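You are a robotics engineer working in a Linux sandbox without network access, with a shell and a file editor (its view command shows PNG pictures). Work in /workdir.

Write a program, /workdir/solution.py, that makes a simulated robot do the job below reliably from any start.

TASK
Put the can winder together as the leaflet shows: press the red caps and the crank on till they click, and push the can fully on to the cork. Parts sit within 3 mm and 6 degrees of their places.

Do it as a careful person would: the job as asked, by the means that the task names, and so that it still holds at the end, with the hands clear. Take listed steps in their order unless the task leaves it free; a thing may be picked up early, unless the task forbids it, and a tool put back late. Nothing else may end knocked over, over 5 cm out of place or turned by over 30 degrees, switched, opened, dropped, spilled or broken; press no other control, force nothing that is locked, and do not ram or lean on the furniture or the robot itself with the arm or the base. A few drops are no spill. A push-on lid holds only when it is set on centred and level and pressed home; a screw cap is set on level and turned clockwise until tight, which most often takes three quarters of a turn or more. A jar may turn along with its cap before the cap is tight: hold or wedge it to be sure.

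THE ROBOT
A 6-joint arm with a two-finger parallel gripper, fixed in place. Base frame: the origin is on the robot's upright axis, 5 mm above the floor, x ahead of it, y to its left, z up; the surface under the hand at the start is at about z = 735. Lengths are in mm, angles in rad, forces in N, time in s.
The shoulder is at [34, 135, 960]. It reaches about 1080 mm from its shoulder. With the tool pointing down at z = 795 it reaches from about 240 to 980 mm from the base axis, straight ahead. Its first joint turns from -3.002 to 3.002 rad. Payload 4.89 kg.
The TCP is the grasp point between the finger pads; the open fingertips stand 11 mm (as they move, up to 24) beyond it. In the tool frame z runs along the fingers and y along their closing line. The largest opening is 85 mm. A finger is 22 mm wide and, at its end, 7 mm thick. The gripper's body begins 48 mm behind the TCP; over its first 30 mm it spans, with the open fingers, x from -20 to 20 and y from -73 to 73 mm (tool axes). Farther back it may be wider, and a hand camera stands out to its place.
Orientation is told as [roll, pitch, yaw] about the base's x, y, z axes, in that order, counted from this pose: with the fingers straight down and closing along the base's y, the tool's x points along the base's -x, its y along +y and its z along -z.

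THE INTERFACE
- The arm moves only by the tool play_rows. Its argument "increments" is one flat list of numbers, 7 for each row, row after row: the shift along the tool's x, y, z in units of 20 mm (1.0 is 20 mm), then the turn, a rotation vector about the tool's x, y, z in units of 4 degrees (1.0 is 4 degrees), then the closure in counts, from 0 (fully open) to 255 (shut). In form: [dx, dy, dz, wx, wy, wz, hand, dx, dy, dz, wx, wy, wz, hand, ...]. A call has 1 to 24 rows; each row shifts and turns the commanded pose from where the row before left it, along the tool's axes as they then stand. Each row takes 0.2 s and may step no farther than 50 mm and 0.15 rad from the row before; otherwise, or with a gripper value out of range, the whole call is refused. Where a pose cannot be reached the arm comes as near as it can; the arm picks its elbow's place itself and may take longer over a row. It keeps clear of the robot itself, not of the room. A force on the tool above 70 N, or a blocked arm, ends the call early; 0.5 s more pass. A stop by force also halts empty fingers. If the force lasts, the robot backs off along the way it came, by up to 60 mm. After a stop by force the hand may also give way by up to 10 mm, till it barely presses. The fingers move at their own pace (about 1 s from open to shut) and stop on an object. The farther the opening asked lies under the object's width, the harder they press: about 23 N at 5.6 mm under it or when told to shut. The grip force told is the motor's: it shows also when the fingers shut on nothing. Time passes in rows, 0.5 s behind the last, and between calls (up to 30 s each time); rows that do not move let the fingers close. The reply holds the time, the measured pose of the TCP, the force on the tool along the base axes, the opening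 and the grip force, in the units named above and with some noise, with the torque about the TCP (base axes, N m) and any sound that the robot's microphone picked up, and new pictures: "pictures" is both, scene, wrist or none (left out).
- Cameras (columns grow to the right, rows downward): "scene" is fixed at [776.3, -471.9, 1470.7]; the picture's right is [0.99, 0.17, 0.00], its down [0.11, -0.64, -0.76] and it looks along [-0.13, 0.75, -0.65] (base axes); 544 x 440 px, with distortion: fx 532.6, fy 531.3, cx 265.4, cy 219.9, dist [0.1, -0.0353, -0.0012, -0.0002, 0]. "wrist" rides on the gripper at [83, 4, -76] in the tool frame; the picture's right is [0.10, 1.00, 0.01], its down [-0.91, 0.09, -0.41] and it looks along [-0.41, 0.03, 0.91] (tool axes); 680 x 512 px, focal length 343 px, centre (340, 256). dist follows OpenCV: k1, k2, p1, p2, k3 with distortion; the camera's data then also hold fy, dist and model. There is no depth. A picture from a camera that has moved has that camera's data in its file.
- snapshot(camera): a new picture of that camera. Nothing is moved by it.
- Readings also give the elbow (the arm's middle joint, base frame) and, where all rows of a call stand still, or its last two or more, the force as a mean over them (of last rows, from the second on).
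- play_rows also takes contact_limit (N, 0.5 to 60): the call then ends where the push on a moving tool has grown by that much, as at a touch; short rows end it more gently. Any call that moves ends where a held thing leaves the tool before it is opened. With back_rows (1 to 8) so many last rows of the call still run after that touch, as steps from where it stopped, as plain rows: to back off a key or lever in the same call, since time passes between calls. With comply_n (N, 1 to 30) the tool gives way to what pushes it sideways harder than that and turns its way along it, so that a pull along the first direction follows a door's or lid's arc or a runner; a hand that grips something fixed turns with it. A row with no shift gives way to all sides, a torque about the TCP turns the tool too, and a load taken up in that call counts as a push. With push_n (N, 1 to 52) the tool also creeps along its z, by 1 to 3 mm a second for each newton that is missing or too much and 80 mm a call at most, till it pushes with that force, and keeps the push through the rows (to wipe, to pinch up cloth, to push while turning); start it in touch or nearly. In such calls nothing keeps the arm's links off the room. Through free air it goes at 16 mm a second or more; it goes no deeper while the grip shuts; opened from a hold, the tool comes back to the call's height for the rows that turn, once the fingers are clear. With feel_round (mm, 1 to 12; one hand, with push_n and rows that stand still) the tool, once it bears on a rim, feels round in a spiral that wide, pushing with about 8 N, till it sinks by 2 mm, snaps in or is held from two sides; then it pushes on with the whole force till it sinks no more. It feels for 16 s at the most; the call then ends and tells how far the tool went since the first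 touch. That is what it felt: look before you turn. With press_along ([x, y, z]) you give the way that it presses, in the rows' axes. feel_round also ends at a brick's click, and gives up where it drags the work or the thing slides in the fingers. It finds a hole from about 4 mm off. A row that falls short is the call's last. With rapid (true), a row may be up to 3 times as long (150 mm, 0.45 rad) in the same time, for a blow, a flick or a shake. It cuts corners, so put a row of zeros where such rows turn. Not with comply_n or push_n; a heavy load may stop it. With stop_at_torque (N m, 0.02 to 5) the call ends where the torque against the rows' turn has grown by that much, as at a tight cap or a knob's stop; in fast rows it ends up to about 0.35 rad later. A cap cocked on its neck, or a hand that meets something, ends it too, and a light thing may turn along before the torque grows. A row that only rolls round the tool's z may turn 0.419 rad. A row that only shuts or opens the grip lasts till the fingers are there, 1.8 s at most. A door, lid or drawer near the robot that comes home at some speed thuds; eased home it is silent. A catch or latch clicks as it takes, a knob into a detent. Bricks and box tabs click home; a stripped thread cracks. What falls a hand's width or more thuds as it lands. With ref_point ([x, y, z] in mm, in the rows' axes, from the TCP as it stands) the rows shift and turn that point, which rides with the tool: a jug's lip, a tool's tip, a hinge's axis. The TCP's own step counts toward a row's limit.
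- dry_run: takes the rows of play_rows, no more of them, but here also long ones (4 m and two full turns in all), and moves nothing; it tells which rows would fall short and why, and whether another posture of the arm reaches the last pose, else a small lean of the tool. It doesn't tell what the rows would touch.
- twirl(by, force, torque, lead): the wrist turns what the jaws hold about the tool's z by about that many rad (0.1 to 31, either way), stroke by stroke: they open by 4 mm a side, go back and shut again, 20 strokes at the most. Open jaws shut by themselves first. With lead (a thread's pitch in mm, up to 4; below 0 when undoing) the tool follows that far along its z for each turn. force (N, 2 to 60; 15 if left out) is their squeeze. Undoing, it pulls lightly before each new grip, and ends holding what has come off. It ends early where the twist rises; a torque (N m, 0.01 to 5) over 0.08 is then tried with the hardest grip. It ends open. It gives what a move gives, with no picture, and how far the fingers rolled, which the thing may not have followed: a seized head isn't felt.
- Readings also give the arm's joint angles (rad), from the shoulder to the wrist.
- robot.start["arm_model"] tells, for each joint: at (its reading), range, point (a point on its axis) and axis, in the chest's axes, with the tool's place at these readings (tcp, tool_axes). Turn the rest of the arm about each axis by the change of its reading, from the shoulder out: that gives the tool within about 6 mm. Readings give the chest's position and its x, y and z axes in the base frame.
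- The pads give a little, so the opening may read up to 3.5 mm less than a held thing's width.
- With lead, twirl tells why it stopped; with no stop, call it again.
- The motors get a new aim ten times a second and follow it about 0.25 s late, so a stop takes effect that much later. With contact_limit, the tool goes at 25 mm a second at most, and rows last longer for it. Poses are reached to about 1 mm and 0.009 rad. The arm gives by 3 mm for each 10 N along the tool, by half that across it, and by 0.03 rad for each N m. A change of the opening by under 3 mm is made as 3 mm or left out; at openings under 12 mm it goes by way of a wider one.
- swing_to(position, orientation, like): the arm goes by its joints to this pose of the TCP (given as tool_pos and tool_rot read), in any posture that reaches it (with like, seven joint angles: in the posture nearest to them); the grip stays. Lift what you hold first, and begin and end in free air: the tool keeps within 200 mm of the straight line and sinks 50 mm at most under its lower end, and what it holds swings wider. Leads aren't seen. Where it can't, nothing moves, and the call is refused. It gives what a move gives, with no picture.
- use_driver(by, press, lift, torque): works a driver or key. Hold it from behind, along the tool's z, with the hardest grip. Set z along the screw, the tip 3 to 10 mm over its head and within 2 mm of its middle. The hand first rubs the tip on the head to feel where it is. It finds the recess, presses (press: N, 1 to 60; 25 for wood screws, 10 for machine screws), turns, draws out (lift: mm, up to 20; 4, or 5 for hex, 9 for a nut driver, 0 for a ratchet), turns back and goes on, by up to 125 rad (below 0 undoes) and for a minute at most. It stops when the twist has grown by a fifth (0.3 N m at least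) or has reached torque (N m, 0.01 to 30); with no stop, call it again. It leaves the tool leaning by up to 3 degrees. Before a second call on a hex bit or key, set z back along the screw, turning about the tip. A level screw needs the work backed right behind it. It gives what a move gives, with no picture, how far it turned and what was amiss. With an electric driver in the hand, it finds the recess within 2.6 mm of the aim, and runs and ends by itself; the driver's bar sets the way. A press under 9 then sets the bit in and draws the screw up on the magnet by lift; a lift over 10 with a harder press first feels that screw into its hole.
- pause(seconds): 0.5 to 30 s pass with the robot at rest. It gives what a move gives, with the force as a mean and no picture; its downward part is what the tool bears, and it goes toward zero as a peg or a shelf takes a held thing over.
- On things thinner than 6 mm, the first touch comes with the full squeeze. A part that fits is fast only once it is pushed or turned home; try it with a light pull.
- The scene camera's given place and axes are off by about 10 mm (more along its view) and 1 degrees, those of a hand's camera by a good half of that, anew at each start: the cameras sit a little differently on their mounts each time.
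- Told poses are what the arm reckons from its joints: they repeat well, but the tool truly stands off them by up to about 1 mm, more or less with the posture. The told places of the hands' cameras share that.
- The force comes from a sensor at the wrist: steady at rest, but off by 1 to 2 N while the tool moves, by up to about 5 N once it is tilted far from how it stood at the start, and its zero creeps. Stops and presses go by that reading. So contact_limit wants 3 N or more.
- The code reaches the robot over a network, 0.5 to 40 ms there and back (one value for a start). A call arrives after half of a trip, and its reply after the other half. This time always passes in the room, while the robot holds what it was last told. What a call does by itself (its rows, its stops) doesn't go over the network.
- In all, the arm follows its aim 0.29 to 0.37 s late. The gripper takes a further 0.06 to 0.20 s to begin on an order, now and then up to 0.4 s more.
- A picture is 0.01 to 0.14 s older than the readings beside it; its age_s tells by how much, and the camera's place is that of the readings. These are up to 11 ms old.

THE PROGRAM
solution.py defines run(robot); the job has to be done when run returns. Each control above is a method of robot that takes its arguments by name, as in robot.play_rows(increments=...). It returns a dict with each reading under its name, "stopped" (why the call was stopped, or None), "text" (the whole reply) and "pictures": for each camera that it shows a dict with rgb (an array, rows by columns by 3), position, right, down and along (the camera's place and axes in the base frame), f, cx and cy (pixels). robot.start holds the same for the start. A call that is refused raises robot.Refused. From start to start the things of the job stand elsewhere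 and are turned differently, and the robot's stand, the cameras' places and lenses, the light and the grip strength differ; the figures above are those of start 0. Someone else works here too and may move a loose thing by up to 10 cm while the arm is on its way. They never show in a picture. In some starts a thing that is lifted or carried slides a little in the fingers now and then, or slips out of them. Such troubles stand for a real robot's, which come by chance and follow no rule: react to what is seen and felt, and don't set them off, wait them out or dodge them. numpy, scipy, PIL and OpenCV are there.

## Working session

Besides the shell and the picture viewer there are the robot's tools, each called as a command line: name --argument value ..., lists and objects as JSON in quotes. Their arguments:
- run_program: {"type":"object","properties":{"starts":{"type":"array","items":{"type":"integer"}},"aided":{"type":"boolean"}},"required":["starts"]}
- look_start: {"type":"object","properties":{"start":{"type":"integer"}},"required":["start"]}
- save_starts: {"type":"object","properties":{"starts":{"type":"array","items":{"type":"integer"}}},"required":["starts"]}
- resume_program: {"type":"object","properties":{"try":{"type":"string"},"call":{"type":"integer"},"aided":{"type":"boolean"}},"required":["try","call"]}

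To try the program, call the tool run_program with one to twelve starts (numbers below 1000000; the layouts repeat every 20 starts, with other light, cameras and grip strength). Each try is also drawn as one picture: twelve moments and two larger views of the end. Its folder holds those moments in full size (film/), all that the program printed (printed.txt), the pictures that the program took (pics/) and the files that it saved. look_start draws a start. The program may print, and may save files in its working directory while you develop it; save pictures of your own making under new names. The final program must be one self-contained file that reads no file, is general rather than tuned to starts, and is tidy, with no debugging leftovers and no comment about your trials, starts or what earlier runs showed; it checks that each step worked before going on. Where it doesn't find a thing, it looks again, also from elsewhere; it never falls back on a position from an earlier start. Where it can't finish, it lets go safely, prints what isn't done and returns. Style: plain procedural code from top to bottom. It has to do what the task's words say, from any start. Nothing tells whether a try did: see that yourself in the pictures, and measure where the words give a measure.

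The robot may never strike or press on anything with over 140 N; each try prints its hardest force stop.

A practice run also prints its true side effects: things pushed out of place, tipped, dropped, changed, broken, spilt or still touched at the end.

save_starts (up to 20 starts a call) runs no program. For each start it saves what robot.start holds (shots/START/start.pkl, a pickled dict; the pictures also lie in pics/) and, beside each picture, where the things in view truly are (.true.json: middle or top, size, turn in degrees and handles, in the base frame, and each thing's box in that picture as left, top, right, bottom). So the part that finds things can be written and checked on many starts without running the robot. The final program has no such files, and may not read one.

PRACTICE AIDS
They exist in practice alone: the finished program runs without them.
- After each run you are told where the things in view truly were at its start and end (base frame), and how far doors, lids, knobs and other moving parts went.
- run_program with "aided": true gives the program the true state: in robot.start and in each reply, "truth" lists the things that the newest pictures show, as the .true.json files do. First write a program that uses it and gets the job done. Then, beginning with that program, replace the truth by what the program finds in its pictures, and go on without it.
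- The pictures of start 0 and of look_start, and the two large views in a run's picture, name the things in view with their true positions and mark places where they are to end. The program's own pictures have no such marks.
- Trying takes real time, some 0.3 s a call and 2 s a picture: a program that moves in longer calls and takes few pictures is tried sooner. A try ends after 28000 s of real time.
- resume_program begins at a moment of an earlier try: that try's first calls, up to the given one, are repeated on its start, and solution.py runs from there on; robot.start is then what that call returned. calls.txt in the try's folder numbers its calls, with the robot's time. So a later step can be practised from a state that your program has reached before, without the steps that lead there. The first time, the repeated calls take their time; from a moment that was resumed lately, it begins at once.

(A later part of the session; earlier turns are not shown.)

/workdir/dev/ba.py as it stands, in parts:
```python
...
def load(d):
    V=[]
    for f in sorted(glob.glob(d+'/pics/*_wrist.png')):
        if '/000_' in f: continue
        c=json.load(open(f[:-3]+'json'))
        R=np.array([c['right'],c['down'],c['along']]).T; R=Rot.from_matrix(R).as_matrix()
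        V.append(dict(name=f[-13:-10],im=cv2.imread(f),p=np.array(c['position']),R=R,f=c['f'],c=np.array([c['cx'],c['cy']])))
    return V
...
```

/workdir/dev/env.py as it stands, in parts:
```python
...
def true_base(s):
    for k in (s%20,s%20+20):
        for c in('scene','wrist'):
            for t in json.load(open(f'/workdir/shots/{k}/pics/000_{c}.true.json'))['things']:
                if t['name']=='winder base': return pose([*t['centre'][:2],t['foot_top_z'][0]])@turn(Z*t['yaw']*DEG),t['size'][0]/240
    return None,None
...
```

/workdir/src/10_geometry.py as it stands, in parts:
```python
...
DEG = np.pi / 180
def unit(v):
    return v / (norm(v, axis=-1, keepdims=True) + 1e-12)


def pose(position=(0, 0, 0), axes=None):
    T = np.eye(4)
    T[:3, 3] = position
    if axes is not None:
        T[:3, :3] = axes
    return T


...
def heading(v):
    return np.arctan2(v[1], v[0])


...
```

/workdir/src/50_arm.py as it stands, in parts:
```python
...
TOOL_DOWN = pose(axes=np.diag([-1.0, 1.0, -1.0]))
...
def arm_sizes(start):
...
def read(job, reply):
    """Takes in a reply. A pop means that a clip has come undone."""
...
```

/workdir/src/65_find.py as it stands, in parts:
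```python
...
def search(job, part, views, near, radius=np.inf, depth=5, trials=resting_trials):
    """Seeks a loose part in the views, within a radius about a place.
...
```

```bash
cd /workdir && python3 - <<'E'
import pickle,glob,numpy as np
np.set_printoptions(suppress=True,precision=3,linewidth=200)
s=pickle.load(open(sorted(glob.glob('shots/*/start.pkl'))[0],'rb'))
for k,v in s['arm_model'].items(): print(k,np.array(v) if not isinstance(v,str) else v)
print(s['chest position'], s['joint angles'], s['elbow'])
E
ls runs/031_start2015/film; cat dev/env.py
```

```text
at [ 0.193 -0.119  0.     1.848  1.73   1.571  0.192]
range [[-2.967  2.967]
 [-1.658  1.955]
 [ 0.     0.   ]
 [ 0.035  2.862]
 [-1.152  4.765]
 [-2.967  2.967]
 [-3.054  3.054]]
point [[ 60.    0.    0. ]
 [ 33.6 135.4   0. ]
 [ 33.6 135.4   0. ]
 [  9.1  -2.8 422. ]
 [389.   71.3 360.2]
 [364.7 195.9 360.2]
 [462.9 215.1 260.3]]
axis [[ 0.     0.     1.   ]
 [-0.191  0.982  0.   ]
 [ 0.     0.     0.   ]
 [-0.191  0.982  0.   ]
 [ 0.191 -0.982  0.   ]
 [-0.982 -0.191 -0.001]
 [ 0.001 -0.    -1.   ]]
slides [False False False False False False False]
tcp [463.  215.1 118.2]
tool_axes [[-1.    -0.    -0.001]
 [-0.     1.    -0.   ]
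 [ 0.001 -0.    -1.   ]]
[-0.1, 0.1, 960.0] [0.192, -0.119, 0.0, 1.848, 1.73, 1.571, 0.192] [8.9, -2.8, 1381.9]
00_0s.png
01_26s.png
02_77s.png
03_114s.png
04_143s.png
05_233s.png
06_323s.png
07_456s.png
08_589s.png
09_735s.png
10_1108s.png
11_1184s.png
import glob,json,pickle,sys,time,os
os.environ["OPENBLAS_NUM_THREADS"]="1"
for _f in sorted(glob.glob('/workdir/src/*.py')): exec(compile(open(_f).read(),_f,'exec'))
sys.path.insert(0,'/workdir/dev'); from mont import mont
np.set_printoptions(suppress=True,linewidth=200,precision=2)
cv2.setNumThreads(1)
def true_base(s):
    for k in (s%20,s%20+20):
        for c in('scene','wrist'):
            for t in json.load(open(f'/workdir/shots/{k}/pics/000_{c}.true.json'))['things']:
                if t['name']=='winder base': return pose([*t['centre'][:2],t['foot_top_z'][0]])@turn(Z*t['yaw']*DEG),t['size'][0]/240
    return None,None
def draw(v,items,r=None,size=375,others=(),text=None,full=False):
    U=[]
    for shape,T in items:
        M=inverse(v['camera'])@T
        ch,o=visible_edges(shape,M,v,others); U.append(project(v,apply(M,shape['points'][ch])))
    uv=np.vstack(U)
    box=pixels(v,apply(items[0][1],items[0][0]['corners']))
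    c=(box.min(0)+box.max(0))/2; r=r or min(340,np.ptp(box,axis=0).max()/2+12); h=size
    if full: c=v['centre']; r=340; h=size*512//680
    k=size/2/r
    A=np.array([[-k,0,size/2+k*c[0]],[0,-k,h/2+k*c[1]]])
    im=cv2.warpAffine((255*(v['tones'][...,::-1]/255)**0.8).astype(np.uint8),A,(size,h),flags=cv2.INTER_CUBIC)
    for p in uv@A[:,:2].T+A[:,2]: cv2.circle(im,tuple((p*16).round().astype(int)),10,(0,255,0),-1,cv2.LINE_AA,4)
    if text: cv2.putText(im,text,(3,14),0,0.5,(0,255,255),1)
    return im
def DEBUG(*a): 
    if os.environ.get('V'): print(*[round(float(x),3) if isinstance(x,(float,np.floating)) else x for x in a])
def SHOW(*a,**k): pass
SURVEYS=sorted(glob.glob('/workdir/runs/*/survey.pkl'),key=lambda f:int(f.split('start')[1].split('/')[0]))
def load_survey(f):
    D=pickle.load(open(f,'rb'))
    job=SimpleNamespace(arm=SimpleNamespace(**D['arm']),scale=0.965,shapes=kit_shapes(0.965),camera_error=np.eye(4),closure=0,things=[],held=None,board=D['board'],mount=D['mount'])
    for v in D['views']:
        v['tones']=v['tones'].astype(np.float32); v['frame']=np.zeros(v['tones'].shape[:2],bool); v['frame'][5:-5,5:-5]=True; correct_view(job,v,8)
    g=lambda T:T['things'] if isinstance(T,dict) else T
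    T=list(g(D['truth']))
    T+=[t for t in g(D['truth2']) if not any(u['name']==t['name'] for u in T)]
    return int(f.split('start')[1].split('/')[0]),job,D['views'],T
def pmap(fn,items):
    import multiprocessing as mp
    with mp.Pool(2) as p: return p.map(fn,items,1)
KIND={'slotted post':'post','winder spindle':'spindle','edged can':'can','twine spool':'spool','green twine guide':'guide','red post cap':'cap','crank':'crank'}
def load_cal(f):
    s,job,views,T=load_survey(f)
    job.scale,job.camera_error,job.mount,B=pickle.load(open(f'/workdir/cache/cal{s}.pkl','rb'))
    job.shapes=kit_shapes(job.scale); job.board=B@pose(-np.array(BASE_ON_BOARD)*job.scale)
    for v in views: correct_view(job,v)
    return s,job,views,T,B
def load_show(f):
    D=pickle.load(open(f,'rb')); job=SimpleNamespace(**D['job'],things=[],held=None); job.shapes=kit_shapes(job.scale)
    for v in D['views']: v['tones']=v['tones'].astype(np.float32)
    for k,P,m in D['things']:
        t=make_thing(job,k,P); t.step=next((s for s in STEPS if s.name==m),None)
        if k=='base': job.base=t
        if k=='leaflet': job.leaflet=t
        if k=='board': job.work_board=t
    return job,D['views'],job.things[D['part']],D['T'],D['truth']
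def FINAL(job): pass
def load_state(f):
    d,_=pickle.load(open(f,'rb')); job=SimpleNamespace(**d); job.shapes=kit_shapes(job.scale)
    for t in job.things: t.shape=job.shapes[t.kind]; t.step=next((s for s in STEPS if s.name==getattr(t,'step',None)),None)
    for st,t in zip(STEPS,getattr(job,'done',[])): t.step=st
    return job
```

View /workdir/runs/031_start2015/film/08_589s.png

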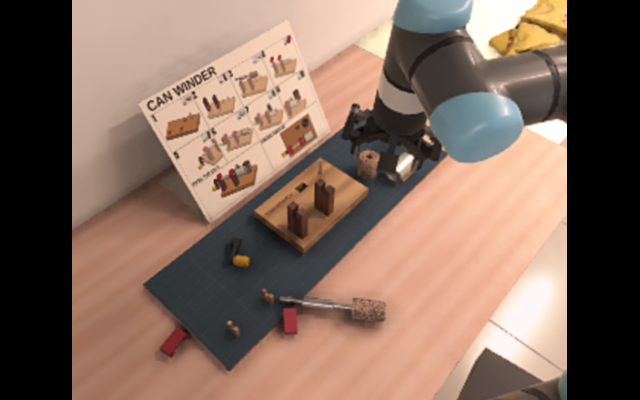

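```bash
cd /workdir && cat > dev/t_body.py <<'E'
exec(open('/workdir/dev/env.py').read())
import re
s=pickle.load(open(sorted(glob.glob('shots/*/start.pkl'))[0],'rb'))
job=SimpleNamespace(arm=arm_sizes(s)); print(job.arm)
m=s['arm_model']; P=np.array(m['point']); A=np.array(m['axis'])
L=[norm(np.cross(P[b]-P[a],A[1])) for a,b in((1,3),(3,4))]; print(L)
def joints(T):
    arm=job.arm; p,pt=T[:3,3],T[:3,2]
    w=p-arm.tool*pt-arm.origin
    sw=heading(w)-np.arcsin(min(1,arm.offset/np.hypot(*w[:2])))
    ac=np.array([-np.sin(sw),np.cos(sw),0]); fw=np.array([np.cos(sw),np.sin(sw),0])
    link=unit(np.cross(pt,ac)); e=w-arm.wrist*link-arm.offset*ac
    r,h=e@fw,e[2]; d=np.hypot(r,h)
    a=np.arccos(np.clip((L[0]**2+d*d-L[1]**2)/(2*L[0]*d),-1,1))
    q2=np.arctan2(r,h)-a
    q3=np.pi-np.arccos(np.clip((L[0]**2+L[1]**2-d*d)/(2*L[0]*L[1]),-1,1))
    return sw,q2,q3,r,h,d,*(arm.origin+L[0]*(np.sin(q2)*fw+np.cos(q2)*Z))
ok,bad=[],[]
for f in glob.glob('runs/*/replies.txt'):
    for l in open(f):
        g=re.search(r'tool_pos: (\[.*?\]) \| tool_rot: (\[.*?\])',l)
        if not g: continue
        T=pose(eval(g[1]),Rotation.from_euler('xyz',eval(g[2])).as_matrix())@TOOL_DOWN
        (bad if "robot's body" in l else ok).append((*joints(T),*T[:3,3]))
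ok,bad=np.array(ok),np.array(bad)
if __name__=='__main__':
    print(joints(pose(s['tool_pos'])@TOOL_DOWN))
    print(bad[np.unique((bad[:,-3:]/5).round(),axis=0,return_index=True)[1]])
    print(len(ok)); print(ok[np.argsort(ok[:,1])[:25]])
    print(np.percentile(ok[:,1],(0,0.5,1,2,5,10)))
E
python3 dev/t_body.py
```

```text
namespace(origin=array([ 59.9,   0.1, 960. ]), length=np.float64(816.9628343561893), offset=np.float64(133.95627000000002), wrist=np.float64(99.98825), tool=np.float64(242.06689), roll=3.05433)
[np.float64(425.0056877440265), np.float64(391.95714661216283)]
(np.float64(0.19257574662593302), np.float64(-0.11819538068348345), np.float64(1.8475127454202611), np.float64(336.9258922840127), np.float64(360.16688999999997), np.float64(493.19290905653764), np.float64(10.70960469179694), np.float64(-9.491742554803782), np.float64(1382.0404460462978))
[[   1.27   -0.26    2.16  261.57  285.49  387.2    27.53 -104.92 1370.55   93.9   428.2  1040.2 ]
 [   1.27   -0.27    2.15  261.62  289.63  390.29   26.51 -106.12 1370.16   93.1   428.   1043.  ]
 [   0.95   -0.28    2.13  260.3   301.71  398.48   -8.13  -94.83 1368.64  118.2   428.1  1039.9 ]
 [   0.91   -0.28    2.03  266.6   338.07  430.54  -13.59  -93.58 1367.99  212.1   399.6  1077.9 ]
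 [   0.57   -0.42    2.04  217.24  368.14  427.46  -87.12  -93.39 1347.65  233.1   285.9  1079.9 ]
 [   0.57   -0.42    2.    217.56  386.41  443.44  -87.39  -93.29 1347.58  233.5   285.8  1098.1 ]
 [   0.57   -0.42    1.97  218.92  396.37  452.81  -85.47  -93.62 1348.22  234.3   288.2  1108.6 ]
 [   0.56   -0.44    2.05  210.39  370.78  426.31  -93.71  -96.27 1344.38  238.5   290.1  1087.3 ]
 [   0.67   -0.34    2.14  241.1   312.3   394.54  -50.22  -87.45 1361.05  271.8   325.9  1043.8 ]
 [   0.65   -0.35    2.05  242.81  349.21  425.33  -56.53  -87.9  1359.16  281.1   321.6  1080.7 ]]
20596
[[  -0.36   -0.54    2.56  135.32  194.65  237.07 -143.58   77.42 1325.03  329.2   103.6   912.1 ]
 [  -0.35   -0.51    2.57  137.55  186.18  231.48 -135.96   71.37 1330.39  337.     62.9   905.5 ]
 [   0.49   -0.46    2.05  203.45  371.75  423.78 -106.23  -88.75 1340.97  249.3   273.6  1087.4 ]
 [  -0.16   -0.45    2.57  150.66  179.32  234.21 -122.09   28.64 1343.01  345.4    87.    905.5 ]
 [   0.01   -0.43    2.54  158.94  186.86  245.32 -119.05   -1.37 1345.49  337.2   137.6   913.8 ]
 [   0.66   -0.33    2.13  243.03  312.51  395.89  -49.94  -84.47 1361.76  278.4   323.7  1044.  ]
 [  -0.96   -0.31    2.26  233.75  258.68  348.64  -14.61  106.66 1364.63  371.6  -229.7   993.4 ]
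 [   0.31   -0.28    2.56  179.29  153.7   236.16  -53.26  -36.59 1368.02  332.9   147.8   897.6 ]
 [  -0.45   -0.27    2.49  198.73  171.17  262.28  -40.89   49.14 1369.96  356.1    44.5   876.2 ]
 [  -0.13   -0.24    2.56  184.96  144.58  234.77  -39.98   13.5  1372.89  382.3   130.4   873.5 ]
 [  -1.21   -0.23    2.18  267.03  267.64  378.07   26.11   90.62 1373.88  349.4  -297.2   993.6 ]
 [   0.16   -0.23    1.95  292.07  353.86  458.83  -34.14  -14.81 1374.2   413.9   206.6  1068.3 ]
 [   0.31   -0.22    2.22  265.11  252.1   365.83  -27.18  -27.54 1375.07  397.    269.9   990.4 ]
 [  -0.81   -0.2     2.15  278.83  270.9   388.76    1.35   61.9  1376.39  453.9  -183.7  1002.5 ]
 [  -0.53   -0.19    2.15  282.33  270.4   390.93   -9.97   41.28 1377.2   468.2  -112.1  1002.2 ]
 [  -0.18   -0.19    1.87  309.19  375.27  486.23  -19.33   14.38 1377.31  471.5    72.1  1087.1 ]
 [  -1.45   -0.19    2.47  216.94  161.02  270.17   50.19   78.95 1377.51  388.8  -283.    939.9 ]
 [  -0.46   -0.18    2.06  296.08  300.98  422.2    -9.97   34.93 1377.77  513.6   -54.5  1037.  ]
 [  -0.13   -0.18    2.12  289.92  277.2   401.11  -15.23   10.2  1378.19  501.5   115.   1014.6 ]
 [  -0.63   -0.17    1.87  315.06  370.87  486.63    0.01   43.56 1378.51  504.   -133.   1100.2 ]
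 [   0.29   -0.17    2.17  282.68  255.35  380.94  -10.72  -20.92 1378.57  420.5   269.1   994.8 ]
 [   0.29   -0.17    2.17  284.8   255.6   382.68   -8.66  -20.21 1378.95  421.5   269.4   994.3 ]
 [   0.29   -0.17    2.18  283.25  251.51  378.8    -8.26  -20.19 1379.01  420.4   269.3   990.6 ]
 [   0.29   -0.17    2.18  283.92  252.17  379.74   -7.86  -20.13 1379.08  419.8   269.9   990.7 ]
 [  -0.54   -0.16    2.31  259.36  206.21  331.34    0.06   35.73 1379.26  502.5  -151.9   999.9 ]]
[-0.54 -0.09 -0.04  0.03  0.17  0.26]
```

```bash
cd /workdir && python3 - <<'E'
exec(open('/workdir/dev/env.py').read())
for s in range(20):
    c=json.load(open(f'shots/{s}/pics/000_scene.json')); B,_=true_base(s)
    c2=json.load(open(f'shots/{s+20}/pics/000_scene.json'))
    print(s,np.round(c['position']),np.round(c2['position']),np.round(c['along'],2),'base',np.round(B[:3,3]),round(heading(B[:3,0])/DEG))
for r in('031_start2015','019_start2'):
    c=json.load(open(f'runs/{r}/pics/000_scene.json')); print(r,c['position'],c['along'])
E
grep -n "robot's body" runs/019_start2/replies.txt | cut -c1-60; python3 dev/brief.py 019 | grep -A1 start2' '
```

```text
0 [ 776. -472. 1471.] [ 698. -337. 1626.] [-0.13  0.75 -0.65] base [693. 321. 743.] -45
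1 [ 571. -604. 1683.] [ 582. -190. 1606.] [-0.05  0.75 -0.66] base [591. 434. 750.] -40
2 [ 485. -521. 1726.] [ -46.  465. 1588.] [-0.01  0.73 -0.69] base [540. 417. 754.] -42
3 [ 991. -496. 1526.] [ 880. -412. 1633.] [-0.27  0.68 -0.68] base [722. 300. 749.] -47
4 [ 222. -684. 1481.] [ 375. -789. 1412.] [ 0.33  0.64 -0.69] base [ 626. -127.  745.] -87
5 [ 902. -407. 1404.] [ 828. -394. 1464.] [-0.35  0.71 -0.62] base [688. 302. 743.] -49
6 [1035. -812. 1930.] [ 914. -218. 1486.] [-0.27  0.74 -0.62] base [635. 483. 753.] -38
194:[194] play_rows {} 24 t: 456.0 | tool_pos: [281.1, 321.6
196:[196] play_rows {'pictures': 'wrist'} 19 t: 458.0 | tool
206:[206] play_rows {'pictures': 'wrist'} 23 t: 494.3 | tool
207:[207] play_rows {'pictures': 'wrist'} 18 t: 495.2 | tool
217:[217] play_rows {'pictures': 'wrist'} 24 t: 541.6 | tool
218:[218] play_rows {'pictures': 'wrist'} 20 t: 542.6 | tool
019_start2 |pos |pos |spi |cap 24Ns |cap 16Ns |cra 2Ns |can LOSTcan@180 WIDE@184 loc@196:.0 loc@198:.35 loc@200:.34 WIDE@200 loc@218:.0 loc@220:.29 loc@222:.33 
     pos -1,0,0 pos 0,0,0 spi -1,0,1 cap 0,0,1 cap -1,0,1 cra -1,-1,1 can 179,-54,-78 gui 320,-77,-11 spo 84,-23,-29 >> Not done: can; twine guide; spoolTraceback (most recent call last):
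  File "<stdin>", line 5, in <module>
TypeError: 'NoneType' object is not subscriptable
```

```bash
cd /workdir && cat src/80_grips.py src/82_handle.py
```

```text
# ---------------------------------------------------------------- planning grips

# For each kind of part, the ways to hold it: the point between the pads, the closing line, the width there,
# how far the fingertips should reach beyond the point, and a demerit.
GRIPS = {
    "post": [((0, 0, 88), Y, 44, 12, 0), ((0, 0, 86), X, 20, 12, 0.3),
             ((0, 0, 60), Y, 44, 10, 1), ((0, 0, 60), X, 20, 10, 1.3), ((0, 0, 20), Y, 44, 10, 3)],
    "spindle": [((96, 0, 0), Y, 19.8, 10, 0), ((66, 0, 0), Y, 19.8, 10, 3), ((175, 0, 0), Y, 43, 12, 12)],
    "cap": [((0, 0, 8.3), Y, 50.8, 6, 0), ((0, 0, 10), X, 26.8, 7.5, 1.5)],
    "crank": [((-17, 0, -22.4), Z, 68.8, 9, 0), ((-30.6, 0, -CRANK_THROW), X, 41.2, 9, 1.5),
              ((-15, 0, -8), Y, 24, 10, 1.5), ((-25, 0, -CRANK_THROW), Y, 24.2, 9, 3)],
    "can": [((40, 0, 0), Y, 50, 12, 0)],
    "guide": [((0, 0, 56), Y, 17.8, 10, 0), ((0, 0, 56), X, 28, 10, 0),
              ((0, 0, 18), Y, 17.8, 10, 3), ((0, 0, 18), X, 28, 10, 3)],
    "spool": [((0, 0, 40), Y, 52, 12, 0)],
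}
STEEPEST = 62 * DEG
APPROACH, LIFT, HOVER = 45, 40, 7


def grips(job, part):
    """All grips on the part, each with the tool's pose in the part's frame."""
    found = []
    for point, closing, width, depth, demerit in GRIPS[part.kind]:
        width *= job.scale
        for y, angle, short in itertools.product((closing, -closing), np.arange(0, 360, 7.5), (0, 0.4, 0.75, 1, 1.15)):
            T = pose(np.array(point) * job.scale, np.c_[np.cross(y, np.roll(y, 1)), y, np.roll(y, 1)])
            T = T @ turn(Y * angle * DEG) @ pose(Z * (depth * (1 - short) - fingertip(width)))
            lever = norm(np.cross(np.array(point) * job.scale - part.shape["middle"], part.pose[2, :3]))
            found.append(SimpleNamespace(tool=T, width=width, demerit=demerit + 2 * short + lever / 20))
    return found


def equals(part, T, order=None):
    """The poses that the part's symmetry makes the same as T."""
    kind = KINDS[part.kind]
    order = order or kind["order"]
    return [T @ turn(kind["axis"] * 2 * np.pi * k / order) for k in range(order)]


def wrist_is_clear(job, T, points):
    """Whether the arm's last link keeps off the table and the things on it."""
    link = arm_posture(job, T[:3, 3], T[:3, 2])[1]
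    joint = apply(T, -Z * job.arm.tool) - job.arm.wrist * link
    return joint[2] > job.board[2, 3] + 85 and norm(points - joint, axis=1).min() > 85


def tightness(job, T, width, sweep, points):
    """How cramped the hand is at the pose T, round a thing this wide, and when shifted from there by each of sweep.

    Gives a demerit, infinite where the hand doesn't fit, and the opening to come or go with."""
    if not (ground_clearance(job, T, hand_boxes(width)[:4]) > 1 and ground_clearance(job, T, hand_boxes(width)[4:]) > 5
            and reachable(job, T) and inside_room(job, T) and wrist_is_clear(job, T, points)):
        return np.inf, None
    best = np.inf, None
    for margin, demerit in ((4, 1), (9, 0)):
        opening, room = min(FULL_OPENING, width + 2 * margin), 10
        boxes = np.vstack([hand_boxes(opening), hand_boxes(width)[:2]])
        for by in [np.zeros(3), *sweep]:
            room = clearance(shifted(T, by), boxes, points, room)
            if room < 1.5:
                return best
        best = min(best, (demerit + ((10 - room) / 3.5) ** 2, opening))
    return best


def best_hand(job, grip, poses, sweep, points):
    """The best of the part's poses for the hand to be at with this grip: demerit, that pose and the opening."""
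    tools = np.array(poses) @ grip.tool
    tilts = np.arccos(np.clip(-tools[:, 2, 2], -1, 1))
    best = np.inf, None, None
    for k in np.argsort(tilts):
        demerit = (tilts[k] / (25 * DEG)) ** 2
        if tilts[k] > STEEPEST or demerit >= best[0]:
            break
        cramp, opening = tightness(job, tools[k], grip.width, [-tools[k, :3, 2] * APPROACH, *sweep], points)
        demerit += cramp + 0.1 * wrist_roll(job, tools[k]) ** 2 + max(0, 25 - spare_reach(job, tools[k])) / 10
        if demerit < best[0]:
            best = demerit, poses[k], opening
    return best


def can_lift(job, part, grip, T, points):
    """Whether the part, gripped so at the pose T, can be taken away without catching on anything."""
    movers = [(np.eye(4), hand_boxes(grip.width)), (inverse(grip.tool), part_boxes(part))]
    return way_out(job, shifted(T @ grip.tool, Z * HOVER), movers, points)[1]


def plan_transfer(job, part, starts, goals, sweep=(), skews=((0, 0, 0),)):
    """The best grip that takes the part from one of the starts to one of the goals, or None.

    The hand may come to the part turned by one of the skews, which the part follows as the fingers close."""
    points = obstacles(job, but=[part, job.work_board])
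    ups = [np.array(poses)[:, 2, :3] for poses in (starts, goals)]
    ranked = []
    for grip in grips(job, part):
        tilts = np.array([np.arccos((-up @ grip.tool[:3, 2]).max().clip(-1, 1)) for up in ups])
        if tilts.max() <= STEEPEST:
            ranked.append((grip.demerit + ((tilts / (25 * DEG)) ** 2).sum(), grip))
    plan, least = None, np.inf
    for bound, grip in sorted(ranked, key=lambda entry: entry[0]):
        if bound >= least:
            break
        tips = grip.tool @ pose(Z * fingertip(grip.width))
        skewed = [T @ tips @ turn(skew) @ inverse(tips) for T in starts for skew in skews]
        taking, start, opening = best_hand(job, grip, skewed, [Z * LIFT], points)
        if taking >= least or clearance(grip.tool, hand_boxes(grip.width)[8:], part.shape["skin"]) < 4:
            continue
        putting, goal, _ = best_hand(job, grip, goals, sweep, points)
        if grip.demerit + taking + putting < least and can_lift(job, part, grip, start, points):
            least = grip.demerit + taking + putting
            plan = SimpleNamespace(grip=grip, start=start, goal=goal, opening=opening, skew=np.abs(skews).max())
            plan.demerit = least  # DEBUG
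    return plan


def free_spot(job, part):
    """A roomy, level spot near the base at which to set a part down."""
    cells = apply(job.board, grid(np.arange(-330, 331, 30), np.r_[-220, -75:76:25])).reshape(-1, 3)
    cells[:, 2] = ground_height(job, cells)
    points = obstacles(job, but=[part, job.work_board])[::3, :2]

    def merit(cell):
        room = norm(points - cell[:2], axis=1).min()
        reach = spare_reach(job, shifted(TOOL_DOWN, cell))
        return min(room, 130) - 0.05 * norm(cell - job.base.pose[:3, 3]) - max(0, abs(reach - 270) - 150)

    return max(cells, key=merit)


def plan_stopover(job, part, goals, sweep):
    """A transfer to a free spot from which the fewest further grips take the part to one of the goals, or None."""
    spot, starts = free_spot(job, part), equals(part, part.pose)
    untried = {k: [shifted(resting_pose(job, part, up, yaw * DEG), spot) for yaw in range(0, 360, 30)]
               for k, up in enumerate(KINDS[part.kind]["ups"])}
    stages = [(goals, sweep)]
    for stage in stages:
        for k, rests in list(untried.items()):
            onward = plan_transfer(job, part, rests, *stage)
            if onward:
                plan = plan_transfer(job, part, starts, [onward.start]) or plan_transfer(job, part, starts, rests)
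                DEBUG('stopover', k, len(stages), onward.demerit, plan and plan.demerit)
                if plan:
                    return plan
                stages.append((untried.pop(k), ()))
    rests = [T for poses, _ in stages[1:] for T in poses]
    for lean, twist in ((7, 0), (7, 10), (11, 0), (11, 11), (14, 20)) if rests else ():
        skews = np.unique(block((-lean, 0, lean), (0,), (-twist, 0, twist)), axis=0) * DEG
        plan = plan_transfer(job, part, starts, rests, skews=skews)
        DEBUG('SKEWED', lean, twist, plan and plan.demerit)
        if plan:
            return plan
    return None


def plan_nudge(job, part):
    """For a part that no grip can take: a pose for the shut fingers behind it, and their shift toward more room."""
    points = obstacles(job, but=[part, job.work_board])
    skin, middle = apply(part.pose, part.shape["skin"]), middle_of(part)
    standing = points[points[:, 2] > skin[:, 2].min() + 3]
    walls, floor_plan = KDTree(obstacles(job, but=[part])), KDTree(standing[:, :2])
    core, pushes = middle + 0.6 * (skin - middle), []
    for way in circle(Z, 0, 1, sides=24):
        lengths = itertools.takewhile(lambda by: walls.query(core + way * by)[0].min() > 3, range(5, 61, 5))
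        length = max(lengths, default=0)
        above = shifted(TOOL_DOWN, middle + way * length)
        room = floor_plan.query((skin + way * length)[:, :2])[0].clip(0, 80).mean()
        if length > 10 and inside_room(job, shifted(above, way * part.shape["radius"])):
            pushes.append((room + min(0, spare_reach(job, above)), length, way))
    for _, length, way in sorted(pushes, key=lambda push: -push[0]):
        in_line = skin[abs((skin - middle) @ np.cross(Z, way)) < 15]
        rear = np.r_[middle[:2], skin[:, 2].min() + 5] + way * ((in_line - middle) @ way).min()
        for lean, toward, roll, back in itertools.product((0, 20, 35, 50), range(16), range(4), (14, 26)):
            T = pose(rear - way * back + Z * 10 * np.sin(lean * DEG)) @ turn(Z * (heading(way) + toward * np.pi / 8))
            T = T @ turn(-Y * lean * DEG) @ turn(Z * roll * np.pi / 2) @ TOOL_DOWN @ pose(-Z * fingertip(0))
            shift = way * (length + back - 10)
            if (tightness(job, T, 0, [shift, shift / 2, -T[:3, 2] * APPROACH], points)[0] < np.inf
                    and clearance(T, hand_boxes(0), skin) > 2 and reachable(job, shifted(T, shift))):
                return T, shift
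    return None


# ---------------------------------------------------------------- taking and setting down


def aim_fingers(job, opening):
    """Sets the opening that the fingers take during the next move."""
    job.closure = int(np.clip(round(255 * (1 - opening / FULL_OPENING)), 0, 255))


def set_fingers(job, opening):
    aim_fingers(job, opening)
    play(job, [], rest=2)


def force(job):
    return np.array(job.reply.get("mean force", job.reply["force"]))


def gripping(job):
    return job.reply["grip_width"] > 3 and job.reply["finger_force"] > 5


def holding(job):
    """Whether the part is still between the fingers. If it is not, it is expected somewhere under them."""
    part = job.held
    if part is not None and not gripping(job):
        set_fingers(job, 0)
    if part is not None and not gripping(job):
        DEBUG('LOST', part.kind, job.reply['stopped'])
        T = job.tool @ job.hold
        middle = apply(T, part.shape["middle"])
        part.pose, job.held = shifted(T, Z * (surface_height(job, middle) + 15 - middle[2])), None
        move(job, shifted(job.aim, Z * 40), step=15, rest=5)
    return job.held is not None


def take_hold(job, part, plan, refit=True):
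    """Closes the planned grip on a located part, unless it has been moved meanwhile. Tells whether it holds."""
    grip, target = plan.grip, plan.start @ plan.grip.tool
    aim_fingers(job, plan.opening)
    if not travel(job, target @ pose(-Z * APPROACH), pictures="wrist" if refit else None):
        return False
    if refit:
        T, quality = fit_pose(part.shape, part.pose, [hand_view(job)], (2, 2, 0.3, 0.003, 0.003, 0.02),
                              others=bodies(job, but=[part, job.work_board]))
        DEBUG('pregrasp', quality, np.round(offset(part, T, part.pose), 1))
        SHOW(job, [hand_view(job)], part, T)
        if quality < PLAUSIBLE:
            return False
        target = T @ inverse(part.pose) @ target
    settle(job, target @ pose(-Z * APPROACH))
    move(job, target, step=5, contact_limit=5)
    DEBUG('at grasp', (inverse(target) @ job.tool)[:3, 3], force(job))
    if norm((job.tool - target)[:3, 3]) < 3:
        error = inverse(target) @ job.tool
        hold = inverse(grip.tool @ pose(error[:3, 3] * [1, 0, 1]) @ turn(rotvec_of(error) * Y))
        set_fingers(job, grip.width - 3.5)
        if job.reply["finger_force"] < 35:
            set_fingers(job, job.reply["grip_width"] - 8)
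        DEBUG('closed', job.reply['grip_width'], grip.width, job.reply['finger_force'], force(job))
        if gripping(job) and abs(job.reply["grip_width"] - grip.width + 0.5) < 3:
            job.held, job.hold, job.width, job.down_at_grip = part, hold, grip.width, -job.tool[2, :3]
            return True
        set_fingers(job, plan.opening)
    DEBUG('MISGRASP')
    move(job, target @ pose(-Z * APPROACH), step=15)
    return False


def lift(job):
    """Raises the part just taken, first drawing it out close to the ground if something is over it."""
    aside, _ = way_out(job, shifted(job.aim, Z * HOVER), moving_boxes(job, job.width, [0]), obstacles(job))
    corners = [shifted(job.aim, Z * 2), shifted(aside, Z * (2 - HOVER)), shifted(aside, Z * (LIFT - HOVER))]
    play(job, path_through(job, [job.aim] + corners, step=10))


def let_go(job):
    """Opens the fingers a little and draws the hand back along them."""
    job.held.pose, job.held = job.tool @ job.hold, None
    set_fingers(job, job.width + 9)
    move(job, job.aim @ pose(-Z * APPROACH), step=12)
    trim_aim(job)


def sight_in(job, target, way):
    """Brings the held part short of where the hand's target has it, and looks how it and the base sit now."""
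    near = shifted(target, Z * SAG - way * 12)
    asides = [shifted(near, Z * 15 + near[:3, :3] @ (x, y, 0) * [1, 1, 0]) for x in (18, -18) for y in (18, -18)]
    points, movers, views = obstacles(job), moving_boxes(job, job.width), []
    for T in (max(asides, key=lambda T: min(15, room_at(job, T, movers, points)) * reachable(job, T)), near):
        if holding(job) and not travel(job, T, pictures="wrist") and holding(job):
            travel(job, T, pictures="wrist")
        if not holding(job):
            return
        views.append(hand_view(job))
    hold, quality = fit_hold(job, views)
    if quality > PLAUSIBLE:
        job.hold = hold
    track_base(job, views[1:])


def set_down(job, T=None):
    """Sets the held part down at the pose T, or else on a free spot, and lets go once it is borne."""
    part = job.held
    if T is None:
        spot, grip = free_spot(job, part), SimpleNamespace(tool=inverse(job.hold), width=job.width)
        rests = [E for up in KINDS[part.kind]["ups"] for yaw in range(0, 360, 30)
                 for E in equals(part, shifted(resting_pose(job, part, up, yaw * DEG), spot))]
        T = best_hand(job, grip, rests, [], obstacles(job, but=[job.work_board]))[1]
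        if T is None:
            T = uprighted(pose(spot, job.tool[:3, :3]), -Z, spot) @ job.hold
            T = shifted(T, Z * (spot[2] - apply(T, part.shape["corners"])[:, 2].min()))
    sight_in(job, shifted(T @ inverse(job.hold), Z * 20), -Z)
    if holding(job):
        move(job, shifted(T @ inverse(job.hold), Z * 20), step=15, rest=1)
        move(job, shifted(job.aim, -Z * 50), step=3, contact_limit=4)
    if holding(job):
        let_go(job)


def nudge(job, part):
    """Pushes a part out of a cramped place with the shut fingers. Tells whether there was a way to try that."""
    plan = plan_nudge(job, part)
    DEBUG('NUDGE', plan and plan[1])
    if plan is None:
        return False
    start, shift = plan
    above = start @ pose(-Z * APPROACH)
    aim_fingers(job, 0)
    if travel(job, above):
        if move(job, start, step=5, contact_limit=5):
            move(job, shifted(start, shift), step=4, contact_limit=5)
            move(job, start, step=10)
        move(job, above, step=12)
    return True
```

```bash
cd /workdir && cat src/85_steps.py src/87_mend.py
```

```text
# ---------------------------------------------------------------- the leaflet's steps

SOCKET_DEPTH, SLOT_DEPTH = SLAB_TOP - SOCKET_FLOOR, POST_HEIGHT - SLOT_FLOOR
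CAP_HEIGHT = SOCKET_FLOOR + POST_HEIGHT - CAP_SKIRT
SPINDLE_TIP = np.array([*np.mean(POST_SOCKETS, axis=0), SOCKET_FLOOR + SLOT_FLOOR + SHAFT_RADIUS]) - X * SLEEVE_MIDDLE
GENTLE, MODERATE, FIRM = 7, 14, 56

# A step's seat is in the base's frame. The part goes on along `way` over `stretch`. Once it is within `entered`
# of its seat it can't be caught on a rim, and is pushed with up to `force`.
Step = namedtuple("Step", "name kind seat way stretch entered force")
STEPS = (
    Step("post at the can's end", "post", (*POST_SOCKETS[1], SOCKET_FLOOR), -Z, SOCKET_DEPTH, 10, GENTLE),
    Step("post at the crank's end", "post", (*POST_SOCKETS[0], SOCKET_FLOOR), -Z, SOCKET_DEPTH, 10, GENTLE),
    Step("spindle", "spindle", SPINDLE_TIP, -Z, SLOT_DEPTH + 4, 10, GENTLE),
    Step("cap at the crank's end", "cap", (*POST_SOCKETS[0], CAP_HEIGHT), -Z, CAP_SKIRT, 5, FIRM),
    Step("cap at the can's end", "cap", (*POST_SOCKETS[1], CAP_HEIGHT), -Z, CAP_SKIRT, 5, FIRM),
    Step("crank", "crank", SPINDLE_TIP + X * COLLAR_FACE, X, COLLAR_FACE, 4, MODERATE),
    Step("can", "can", SPINDLE_TIP + X * CAN_MOUTH, -X, CORK_END - CAN_MOUTH, 48, MODERATE),
    Step("twine guide", "guide", (*GUIDE_SOCKET, SOCKET_FLOOR), -Z, SOCKET_DEPTH, 10, GENTLE),
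    Step("spool", "spool", (*SPOOL_PIN, SLAB_TOP), -Z, PIN_TOP - SLAB_TOP, 12, GENTLE))

# The push fits, each with the place in its frame for the end of the shut fingers when they press it.
PRESS_POINTS = {"cap": (0, 0, CAP_TOP), "crank": (-30.8, 0, -8), "can": (83.3, 0, -10)}


def seat_of(job, step):
    return job.base.pose @ pose(np.array(step.seat) * job.scale)


def way_of(job, step):
    return job.base.pose[:3, :3] @ step.way


def mounted(job, kind=None):
    """The parts that are on the base, in the order of their steps."""
    return [part for step in STEPS for part in job.things if part.step is step and kind in (None, part.kind)]


def seat_error(job, step, T):
    """How far a part at the pose T is off the step's seat, along the base's axes."""
    return (inverse(seat_of(job, step)) @ T)[:3, 3]


def is_on(job, step, part, T):
    """Whether the part, at the pose T, is on the step's seat; a push fit needn't be home."""
    error, degrees = seat_error(job, step, T), offset(part, seat_of(job, step), T)[1]
    if part.kind in ("crank", "can"):
        return (-15 < -error @ step.way < step.stretch + 3 and np.hypot(*error[1:]) < 9
                and angle_between(T[:3, 0], job.base.pose[:3, 0]) < 15 * DEG)
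    return (abs(error) < (8, 4, 5 if part.kind == "cap" else 3)).all() and degrees < 9


def push_home(job, step, part, target, extra=0):
    """Pushes the part toward the hand's target, yielding sideways, and notes whether it went home.

    Caps and crank click. The can slides with an even drag, and is home where the push rises above that.
    Tells whether the part has gone on."""
    way, downward, drag, sidesteps = way_of(job, step), step.way[2] < 0, 0, 0
    beyond = -3 if part.kind == "cap" else -8 if downward else -18
    play(job, [], rest=2)
    free, job.clicked = force(job), False
    move(job, shifted(target, -3 * way), step=4, contact_limit=6, rest=2)
    for _ in range(70):
        load, short = force(job) - free, (target - job.tool)[:3, 3] @ way
        push, sideways = -load @ way, load - way * (load @ way)
        DEBUG('push', (job.tool - target)[:3, 3] @ job.base.pose[:3, :3], load @ job.base.pose[:3, :3], job.reply.get('heard'), job.reply['grip_width'])
        limit = step.force + extra if short < step.entered else GENTLE
        if part.kind == "can" and short > 0:
            drag = push
        elif part.kind == "can":
            limit = max(drag, 2) + 2.5 + extra
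        if push > limit and short > step.entered and norm(sideways) > 0.12 * push and sidesteps < 3:
            sidesteps += 1
            move(job, shifted(job.tool, 0.8 * unit(sideways) - way), rest=2)
        elif job.clicked or push > limit or short < beyond or (job.held is part and not gripping(job)):
            break
        else:
            advance = np.clip(short / 4, 2 if downward else 1, 3)
            giving = 0.12 * unit(sideways) * max(0, norm(sideways) - 1)
            play(job, [shifted(job.aim, advance * way + giving)], rest=2)
    if part.kind == "can":
        part.home = push > limit and short < 0
    elif part.kind == "crank":
        part.home = job.clicked
    else:
        part.home = job.clicked or (push > step.force and abs(short) < 3)
    move(job, job.tool, step=4, rest=1)
    return job.clicked or (short < step.entered and (short > beyond or push > 3))


def fit_on(job, step, plan):
    """Carries the held part to its seat and pushes it on; where it catches, tries again a little to the side.

    Tells whether it is on, still in the hand."""
    part, variant = job.held, inverse(seat_of(job, step)) @ plan.goal
    lead = step.stretch * job.scale + HOVER

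    def hand_at(back, aside=(0, 0)):
        way, closing = way_of(job, step), job.tool[:3, 1]
        across = unit(np.cross(way, closing if abs(way @ closing) < 0.7 else Z))
        shift = aside[0] * across + aside[1] * np.cross(across, way) - way * back
        return shifted(seat_of(job, step) @ variant @ inverse(job.hold), shift)

    for asides in ([(0, 0)], [(0, 0), (2, 0), (-2, 0)], [(0, 1.5), (0, -1.5), (4, 0), (-4, 0)]):
        sight_in(job, hand_at(lead), way_of(job, step))
        for aside in asides:
            if not holding(job) or abs(job.reply["grip_width"] - job.width) > 4:
                return False
            if tightness(job, hand_at(0), job.width, [], obstacles(job))[0] == np.inf:
                return False
            if not settle(job, hand_at(lead, aside), job.hold[:3, 3] * (part.kind != "spindle")):
                DEBUG('TOUCHED')
                break
            SAVE(job, 'hover')
            if push_home(job, step, part, hand_at(0, aside)):
                return holding(job)
            DEBUG('NOT HOME', step.name)
            way = way_of(job, step)
            move(job, shifted(job.aim, way * ((hand_at(lead) - job.aim)[:3, 3] @ way)), step=5)
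    return False


def plan_step(job, step, part):
    """A transfer to the seat, or else one to a stopover. Also tells which of the two it is."""
    goals = equals(part, seat_of(job, step), 24 if part.kind == "crank" else None)
    if part.kind == "crank":
        goals = [T for T in goals if T[2, 2] > -0.3]
    sweep = [-way_of(job, step) * (step.stretch + HOVER)]
    plan = plan_transfer(job, part, equals(part, part.pose), goals, sweep)
    return (plan, True) if plan else (plan_stopover(job, part, goals, sweep), False)


def mount(job, step):
    """Puts a part on the step's seat, starting over where it is moved or lost. Tells whether that worked."""
    loose = [thing for thing in job.things if thing.kind == step.kind and thing.step is None]
    loose.sort(key=lambda part: np.inf if part.pose is None else -middle_of(part)[2])
    for part in loose:
        for attempt in range(14):
            SAVE(job, 'attempt')
            if not locate(job, part, astray=attempt > 0):
                break
            if is_on(job, step, part, part.pose):
                part.step, part.home = step, False
                return True
            plan, direct = plan_step(job, step, part)
            DEBUG('plan', direct, plan and (plan.demerit, plan.grip.width))
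            chancy = plan is None or (plan.skew > 10.5 * DEG and attempt % 3 < 2)
            if chancy and nudge(job, part):
                continue
            if plan is None:
                give_up_find(job, part)
            if plan is None or not take_hold(job, part, plan):
                continue
            lift(job)
            if holding(job) and direct and fit_on(job, step, plan):
                let_go(job)
                part.step = step
                return True
            if holding(job):
                set_down(job, None if direct else plan.goal)
    return False


# ---------------------------------------------------------------- checking and mending


def refit_mounted(job, part, views):
    """Fits a mounted part, anywhere along its way on to its seat. Tells whether it is seen there."""
    step, others = part.step, bodies(job, but=[part, job.work_board])
    seat = seat_of(job, step)
    poses = [seat]
    if part.kind == "crank":
        poses = [pose(seat[:3, 3], T[:3, :3])
                 for T in best_placings(part.shape, equals(part, seat, 72), 12, views, others, keep=3, axes=seat)]
    shifts = {"can": range(-9, 70, 3), "crank": range(-18, 10, 3), "cap": range(-6, 7, 3), "spindle": range(-9, 10, 3)}
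    fits = [fit_pose(part.shape, T @ pose(X * x), views, (3, 2, 2, 0.04, 0.04, 0.04), (6, 4, 2.5, 2), others, seat)
            for T in poses for x in shifts.get(part.kind, (-2, 0, 2))]
    T, quality = max(fits, key=lambda fit: fit[1])
    DEBUG('check', step.name, quality, colour_share(job, part, T, views), seat_error(job, step, T), rotvec_of(inverse(seat) @ T) / DEG)
    if quality < PLAUSIBLE or colour_share(job, part, T, views) < 0.1:
        return False
    part.pose = T
    return is_on(job, step, part, T)


def is_captive(job, part):
    """Whether other parts hold this one in, so that it mustn't be lifted."""
    above = {"post": ["spindle"], "spindle": ["cap", "crank", "can"]}.get(part.kind, [])
    return any(mounted(job, kind) for kind in above)


def inspect(job):
    """Looks the winder over. A part that isn't on its seat counts as loose again; one that stands off, as not home."""
    aim_fingers(job, FULL_OPENING)
    missing = mounted(job)
    for bearings, dip in (((30, 90, 150), 50), ((10, 60, 120, 170), 38)):
        if missing:
            views = look_around(job, apply(job.base.pose, (-20, -20, 80)), 260, bearings, dip, lowest=120)
            track_base(job, views)
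            missing = [part for part in missing[::-1] if not refit_mounted(job, part, views)][::-1]
    mounted(job) and SHOW(job, views, mounted(job)[-1], mounted(job)[-1].pose); FINAL(job)  # DEBUG
    for part in missing[::-1]:
        DEBUG('MISSING', part.kind)
        part.home = False
        if not is_captive(job, part):
            part.step = None
    for part in mounted(job):
        error = seat_error(job, part.step, part.pose)
        if part.kind in ("crank", "can"):
            error = error - X * spindle_shift(job)
        if part.kind not in PRESS_POINTS:
            part.home = not any(part is other for other in missing)
        elif -error @ part.step.way > 2:
            DEBUG('STANDS_OFF', part.kind, error)
            part.home = False


def spindle_shift(job):
    """How far the spindle is off the middle of its end play."""
    return sum(seat_error(job, part.step, part.pose)[0] for part in mounted(job, "spindle"))


def crank_angle(job):
    """How far the crank, if it is on, is turned from hanging straight down."""
    return sum(rotvec_of(inverse(job.base.pose) @ part.pose)[0] for part in mounted(job, "crank"))


def is_askew(job, leeway=1):
    """Whether the posts lean, the spindle is off the middle or the crank doesn't hang down."""
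    tops = [apply(inverse(seat_of(job, post.step)) @ post.pose, Z * POST_HEIGHT)[0] for post in mounted(job, "post")]
    DEBUG('askew?', np.array(tops), spindle_shift(job), crank_angle(job) / DEG)
    return (np.abs(tops).max(initial=0) > 1.5 * leeway or abs(spindle_shift(job)) > 1.2 * leeway
            or abs(crank_angle(job)) > 5.2 * DEG * leeway)


def upright_hand(job, part, T, point, width, sweep=()):
    """The better way round for fingers that point down the z axis of the pose T and end at a point of its frame.

    Gives the tool's pose in that frame, or None if the hand doesn't fit there."""
    points = obstacles(job, but=[part, job.work_board])
    tools = [pose(point) @ turn(Y * lean * DEG) @ turn(Z * yaw) @ TOOL_DOWN @ pose(-Z * fingertip(width))
             for lean in (0, -10, 10) for yaw in (0, np.pi)]
    demerits = [best_hand(job, SimpleNamespace(tool=tool, width=width), [T], sweep, points)[0] + 50 * abs(tool[0, 2])
                for tool in tools]
    return tools[np.argmin(demerits)] if min(demerits) < np.inf else None


def press(job, part, attempt):
    """Presses a part that is on its seat home with the shut fingers."""
    step, way = part.step, way_of(job, part.step)
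    error = job.base.pose[:3, :3] @ seat_error(job, step, part.pose)
    home, back = shifted(seat_of(job, step), error - way * (error @ way)), way * (error @ way - 12)
    tool = upright_hand(job, part, home, np.array(PRESS_POINTS[part.kind]) * job.scale, 0, [back])
    DEBUG('PRESS', part.kind, tool is not None)
    aim_fingers(job, 0)
    if tool is not None and travel(job, shifted(home @ tool, back)):
        settle(job, shifted(home @ tool, back))
        push_home(job, step, part, home @ tool, extra=2 * attempt + 3 * (part.kind == "can"))
        move(job, shifted(home @ tool, back), step=6)


def true_up(job, spindle):
    """Takes the spindle by its sleeve, centres it and rolls it to and fro, which lets the posts stand up.

    The roll ends with the crank hanging down, or nearer to that."""
    seat, width = seat_of(job, spindle.step), 2 * SLEEVE_RADIUS * job.scale
    roll = np.clip(crank_angle(job) / 2, -20 * DEG, 20 * DEG)
    start = pose(spindle.pose[:3, 3], seat[:3, :3]) @ turn(X * roll)
    tool = upright_hand(job, spindle, start, (SLEEVE_MIDDLE * job.scale, 0, -9), width)
    DEBUG('TRUE_UP', tool is not None)
    plan = SimpleNamespace(start=start, grip=SimpleNamespace(tool=tool, width=width), opening=width + 20)
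    if tool is None or not take_hold(job, spindle, plan, refit=False):
        return
    centred = shifted(job.aim, -seat[:3, 0] * seat_error(job, spindle.step, job.tool @ job.hold)[0])
    axle = apply(centred @ job.hold, X * SLEEVE_MIDDLE * job.scale)
    move(job, centred, step=2)
    turns = np.interp(np.arange(1, 23), (0, 5, 15, 22), np.array([0, 12 * DEG - roll, -12 * DEG - roll, -2 * roll]))
    play(job, [nudged(centred, np.r_[0, 0, 0, seat[:3, 0] * angle], axle) for angle in turns], rest=2)
    DEBUG('rolled', force(job) @ seat[:3, :3], job.reply.get('heard'))
    let_go(job)


def mend(job):
    """Inspects the winder, presses what isn't home and sets straight what is askew, until all is right."""
    tried = []
    while True:
        inspect(job)
        SAVE(job, 'inspected')
        chores = [part for part in mounted(job) if part.kind in PRESS_POINTS and not part.home]
        chores += mounted(job, "spindle") if is_askew(job) else []
        part = next((part for part in chores if tried.count(part.step.name) < 3), None)
        if part is None:
            return
        if part.kind == "spindle":
            true_up(job, part)
        else:
            press(job, part, tried.count(part.step.name))
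        tried.append(part.step.name)
```

```bash
cd /workdir && python3 - <<'E'
exec(open('/workdir/dev/env.py').read())
for s in range(20):
    c=json.load(open(f'shots/{s}/pics/000_scene.json')); B,_=true_base(s)
    print(s,np.round(c['position']),np.round(c['along'],2),'base',B is not None and (np.round(B[:3,3]),round(heading(B[:3,0])/DEG)))
for r in('031_start2015','019_start2'):
    c=json.load(open(f'runs/{r}/pics/000_scene.json')); print(r,c['position'],c['along'])
ims=[cv2.resize(cv2.imread(f'shots/{s}/pics/000_scene.png'),(380,300)) for s in (2,22,15,35,6,1,7,27,13,33,18,38)]
cv2.imwrite('view/a.png',np.vstack([np.hstack(ims[i:i+4]) for i in (0,4,8)]))
E
```

```text
0 [ 776. -472. 1471.] [-0.13  0.75 -0.65] base (array([693., 321., 743.]), -45)
1 [ 571. -604. 1683.] [-0.05  0.75 -0.66] base (array([591., 434., 750.]), -40)
2 [ 485. -521. 1726.] [-0.01  0.73 -0.69] base (array([540., 417., 754.]), -42)
3 [ 991. -496. 1526.] [-0.27  0.68 -0.68] base (array([722., 300., 749.]), -47)
4 [ 222. -684. 1481.] [ 0.33  0.64 -0.69] base (array([ 626., -127.,  745.]), -87)
5 [ 902. -407. 1404.] [-0.35  0.71 -0.62] base (array([688., 302., 743.]), -49)
6 [1035. -812. 1930.] [-0.27  0.74 -0.62] base (array([635., 483., 753.]), -38)
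7 [ 838. -263. 1622.] [-0.13  0.55 -0.83] base False
8 [ 920. -348. 1483.] [-0.29  0.65 -0.7 ] base False
9 [ 813. -206. 1556.] [-0.32  0.56 -0.76] base False
10 [ 607. -335. 1604.] [ 0.    0.69 -0.72] base False
11 [-106.  375. 1545.] [ 0.68  0.03 -0.73] base (array([586., 388., 756.]), -44)
12 [ 942. -424. 1792.] [-0.27  0.64 -0.72] base (array([660., 416., 739.]), -40)
13 [ 895. -366. 1536.] [-0.31  0.59 -0.75] base (array([687., 230., 746.]), -48)
14 [  14.  678. 1566.] [ 0.6  -0.36 -0.71] base (array([625., 323., 756.]), -84)
15 [-379.  106. 1481.] [ 0.58  0.5  -0.64] base (array([274., 580., 753.]), -7)
16 [ -55.  359. 1406.] [ 0.8  -0.06 -0.6 ] base (array([735., 296., 748.]), -47)
17 [ 734. -342. 1434.] [-0.22  0.77 -0.6 ] base (array([577., 420., 756.]), -42)
18 [ 201. -801. 1472.] [ 0.4   0.66 -0.64] base (array([ 620., -170.,  740.]), -91)
19 [ 728. -300. 1532.] [-0.15  0.68 -0.72] base (array([644., 355., 759.]), -40)
031_start2015 [-279.6, 195.9, 1611.0] [0.5096, 0.3651, -0.7791]
019_start2 [484.9, -521.1, 1725.8] [-0.0094, 0.7253, -0.6883]
```

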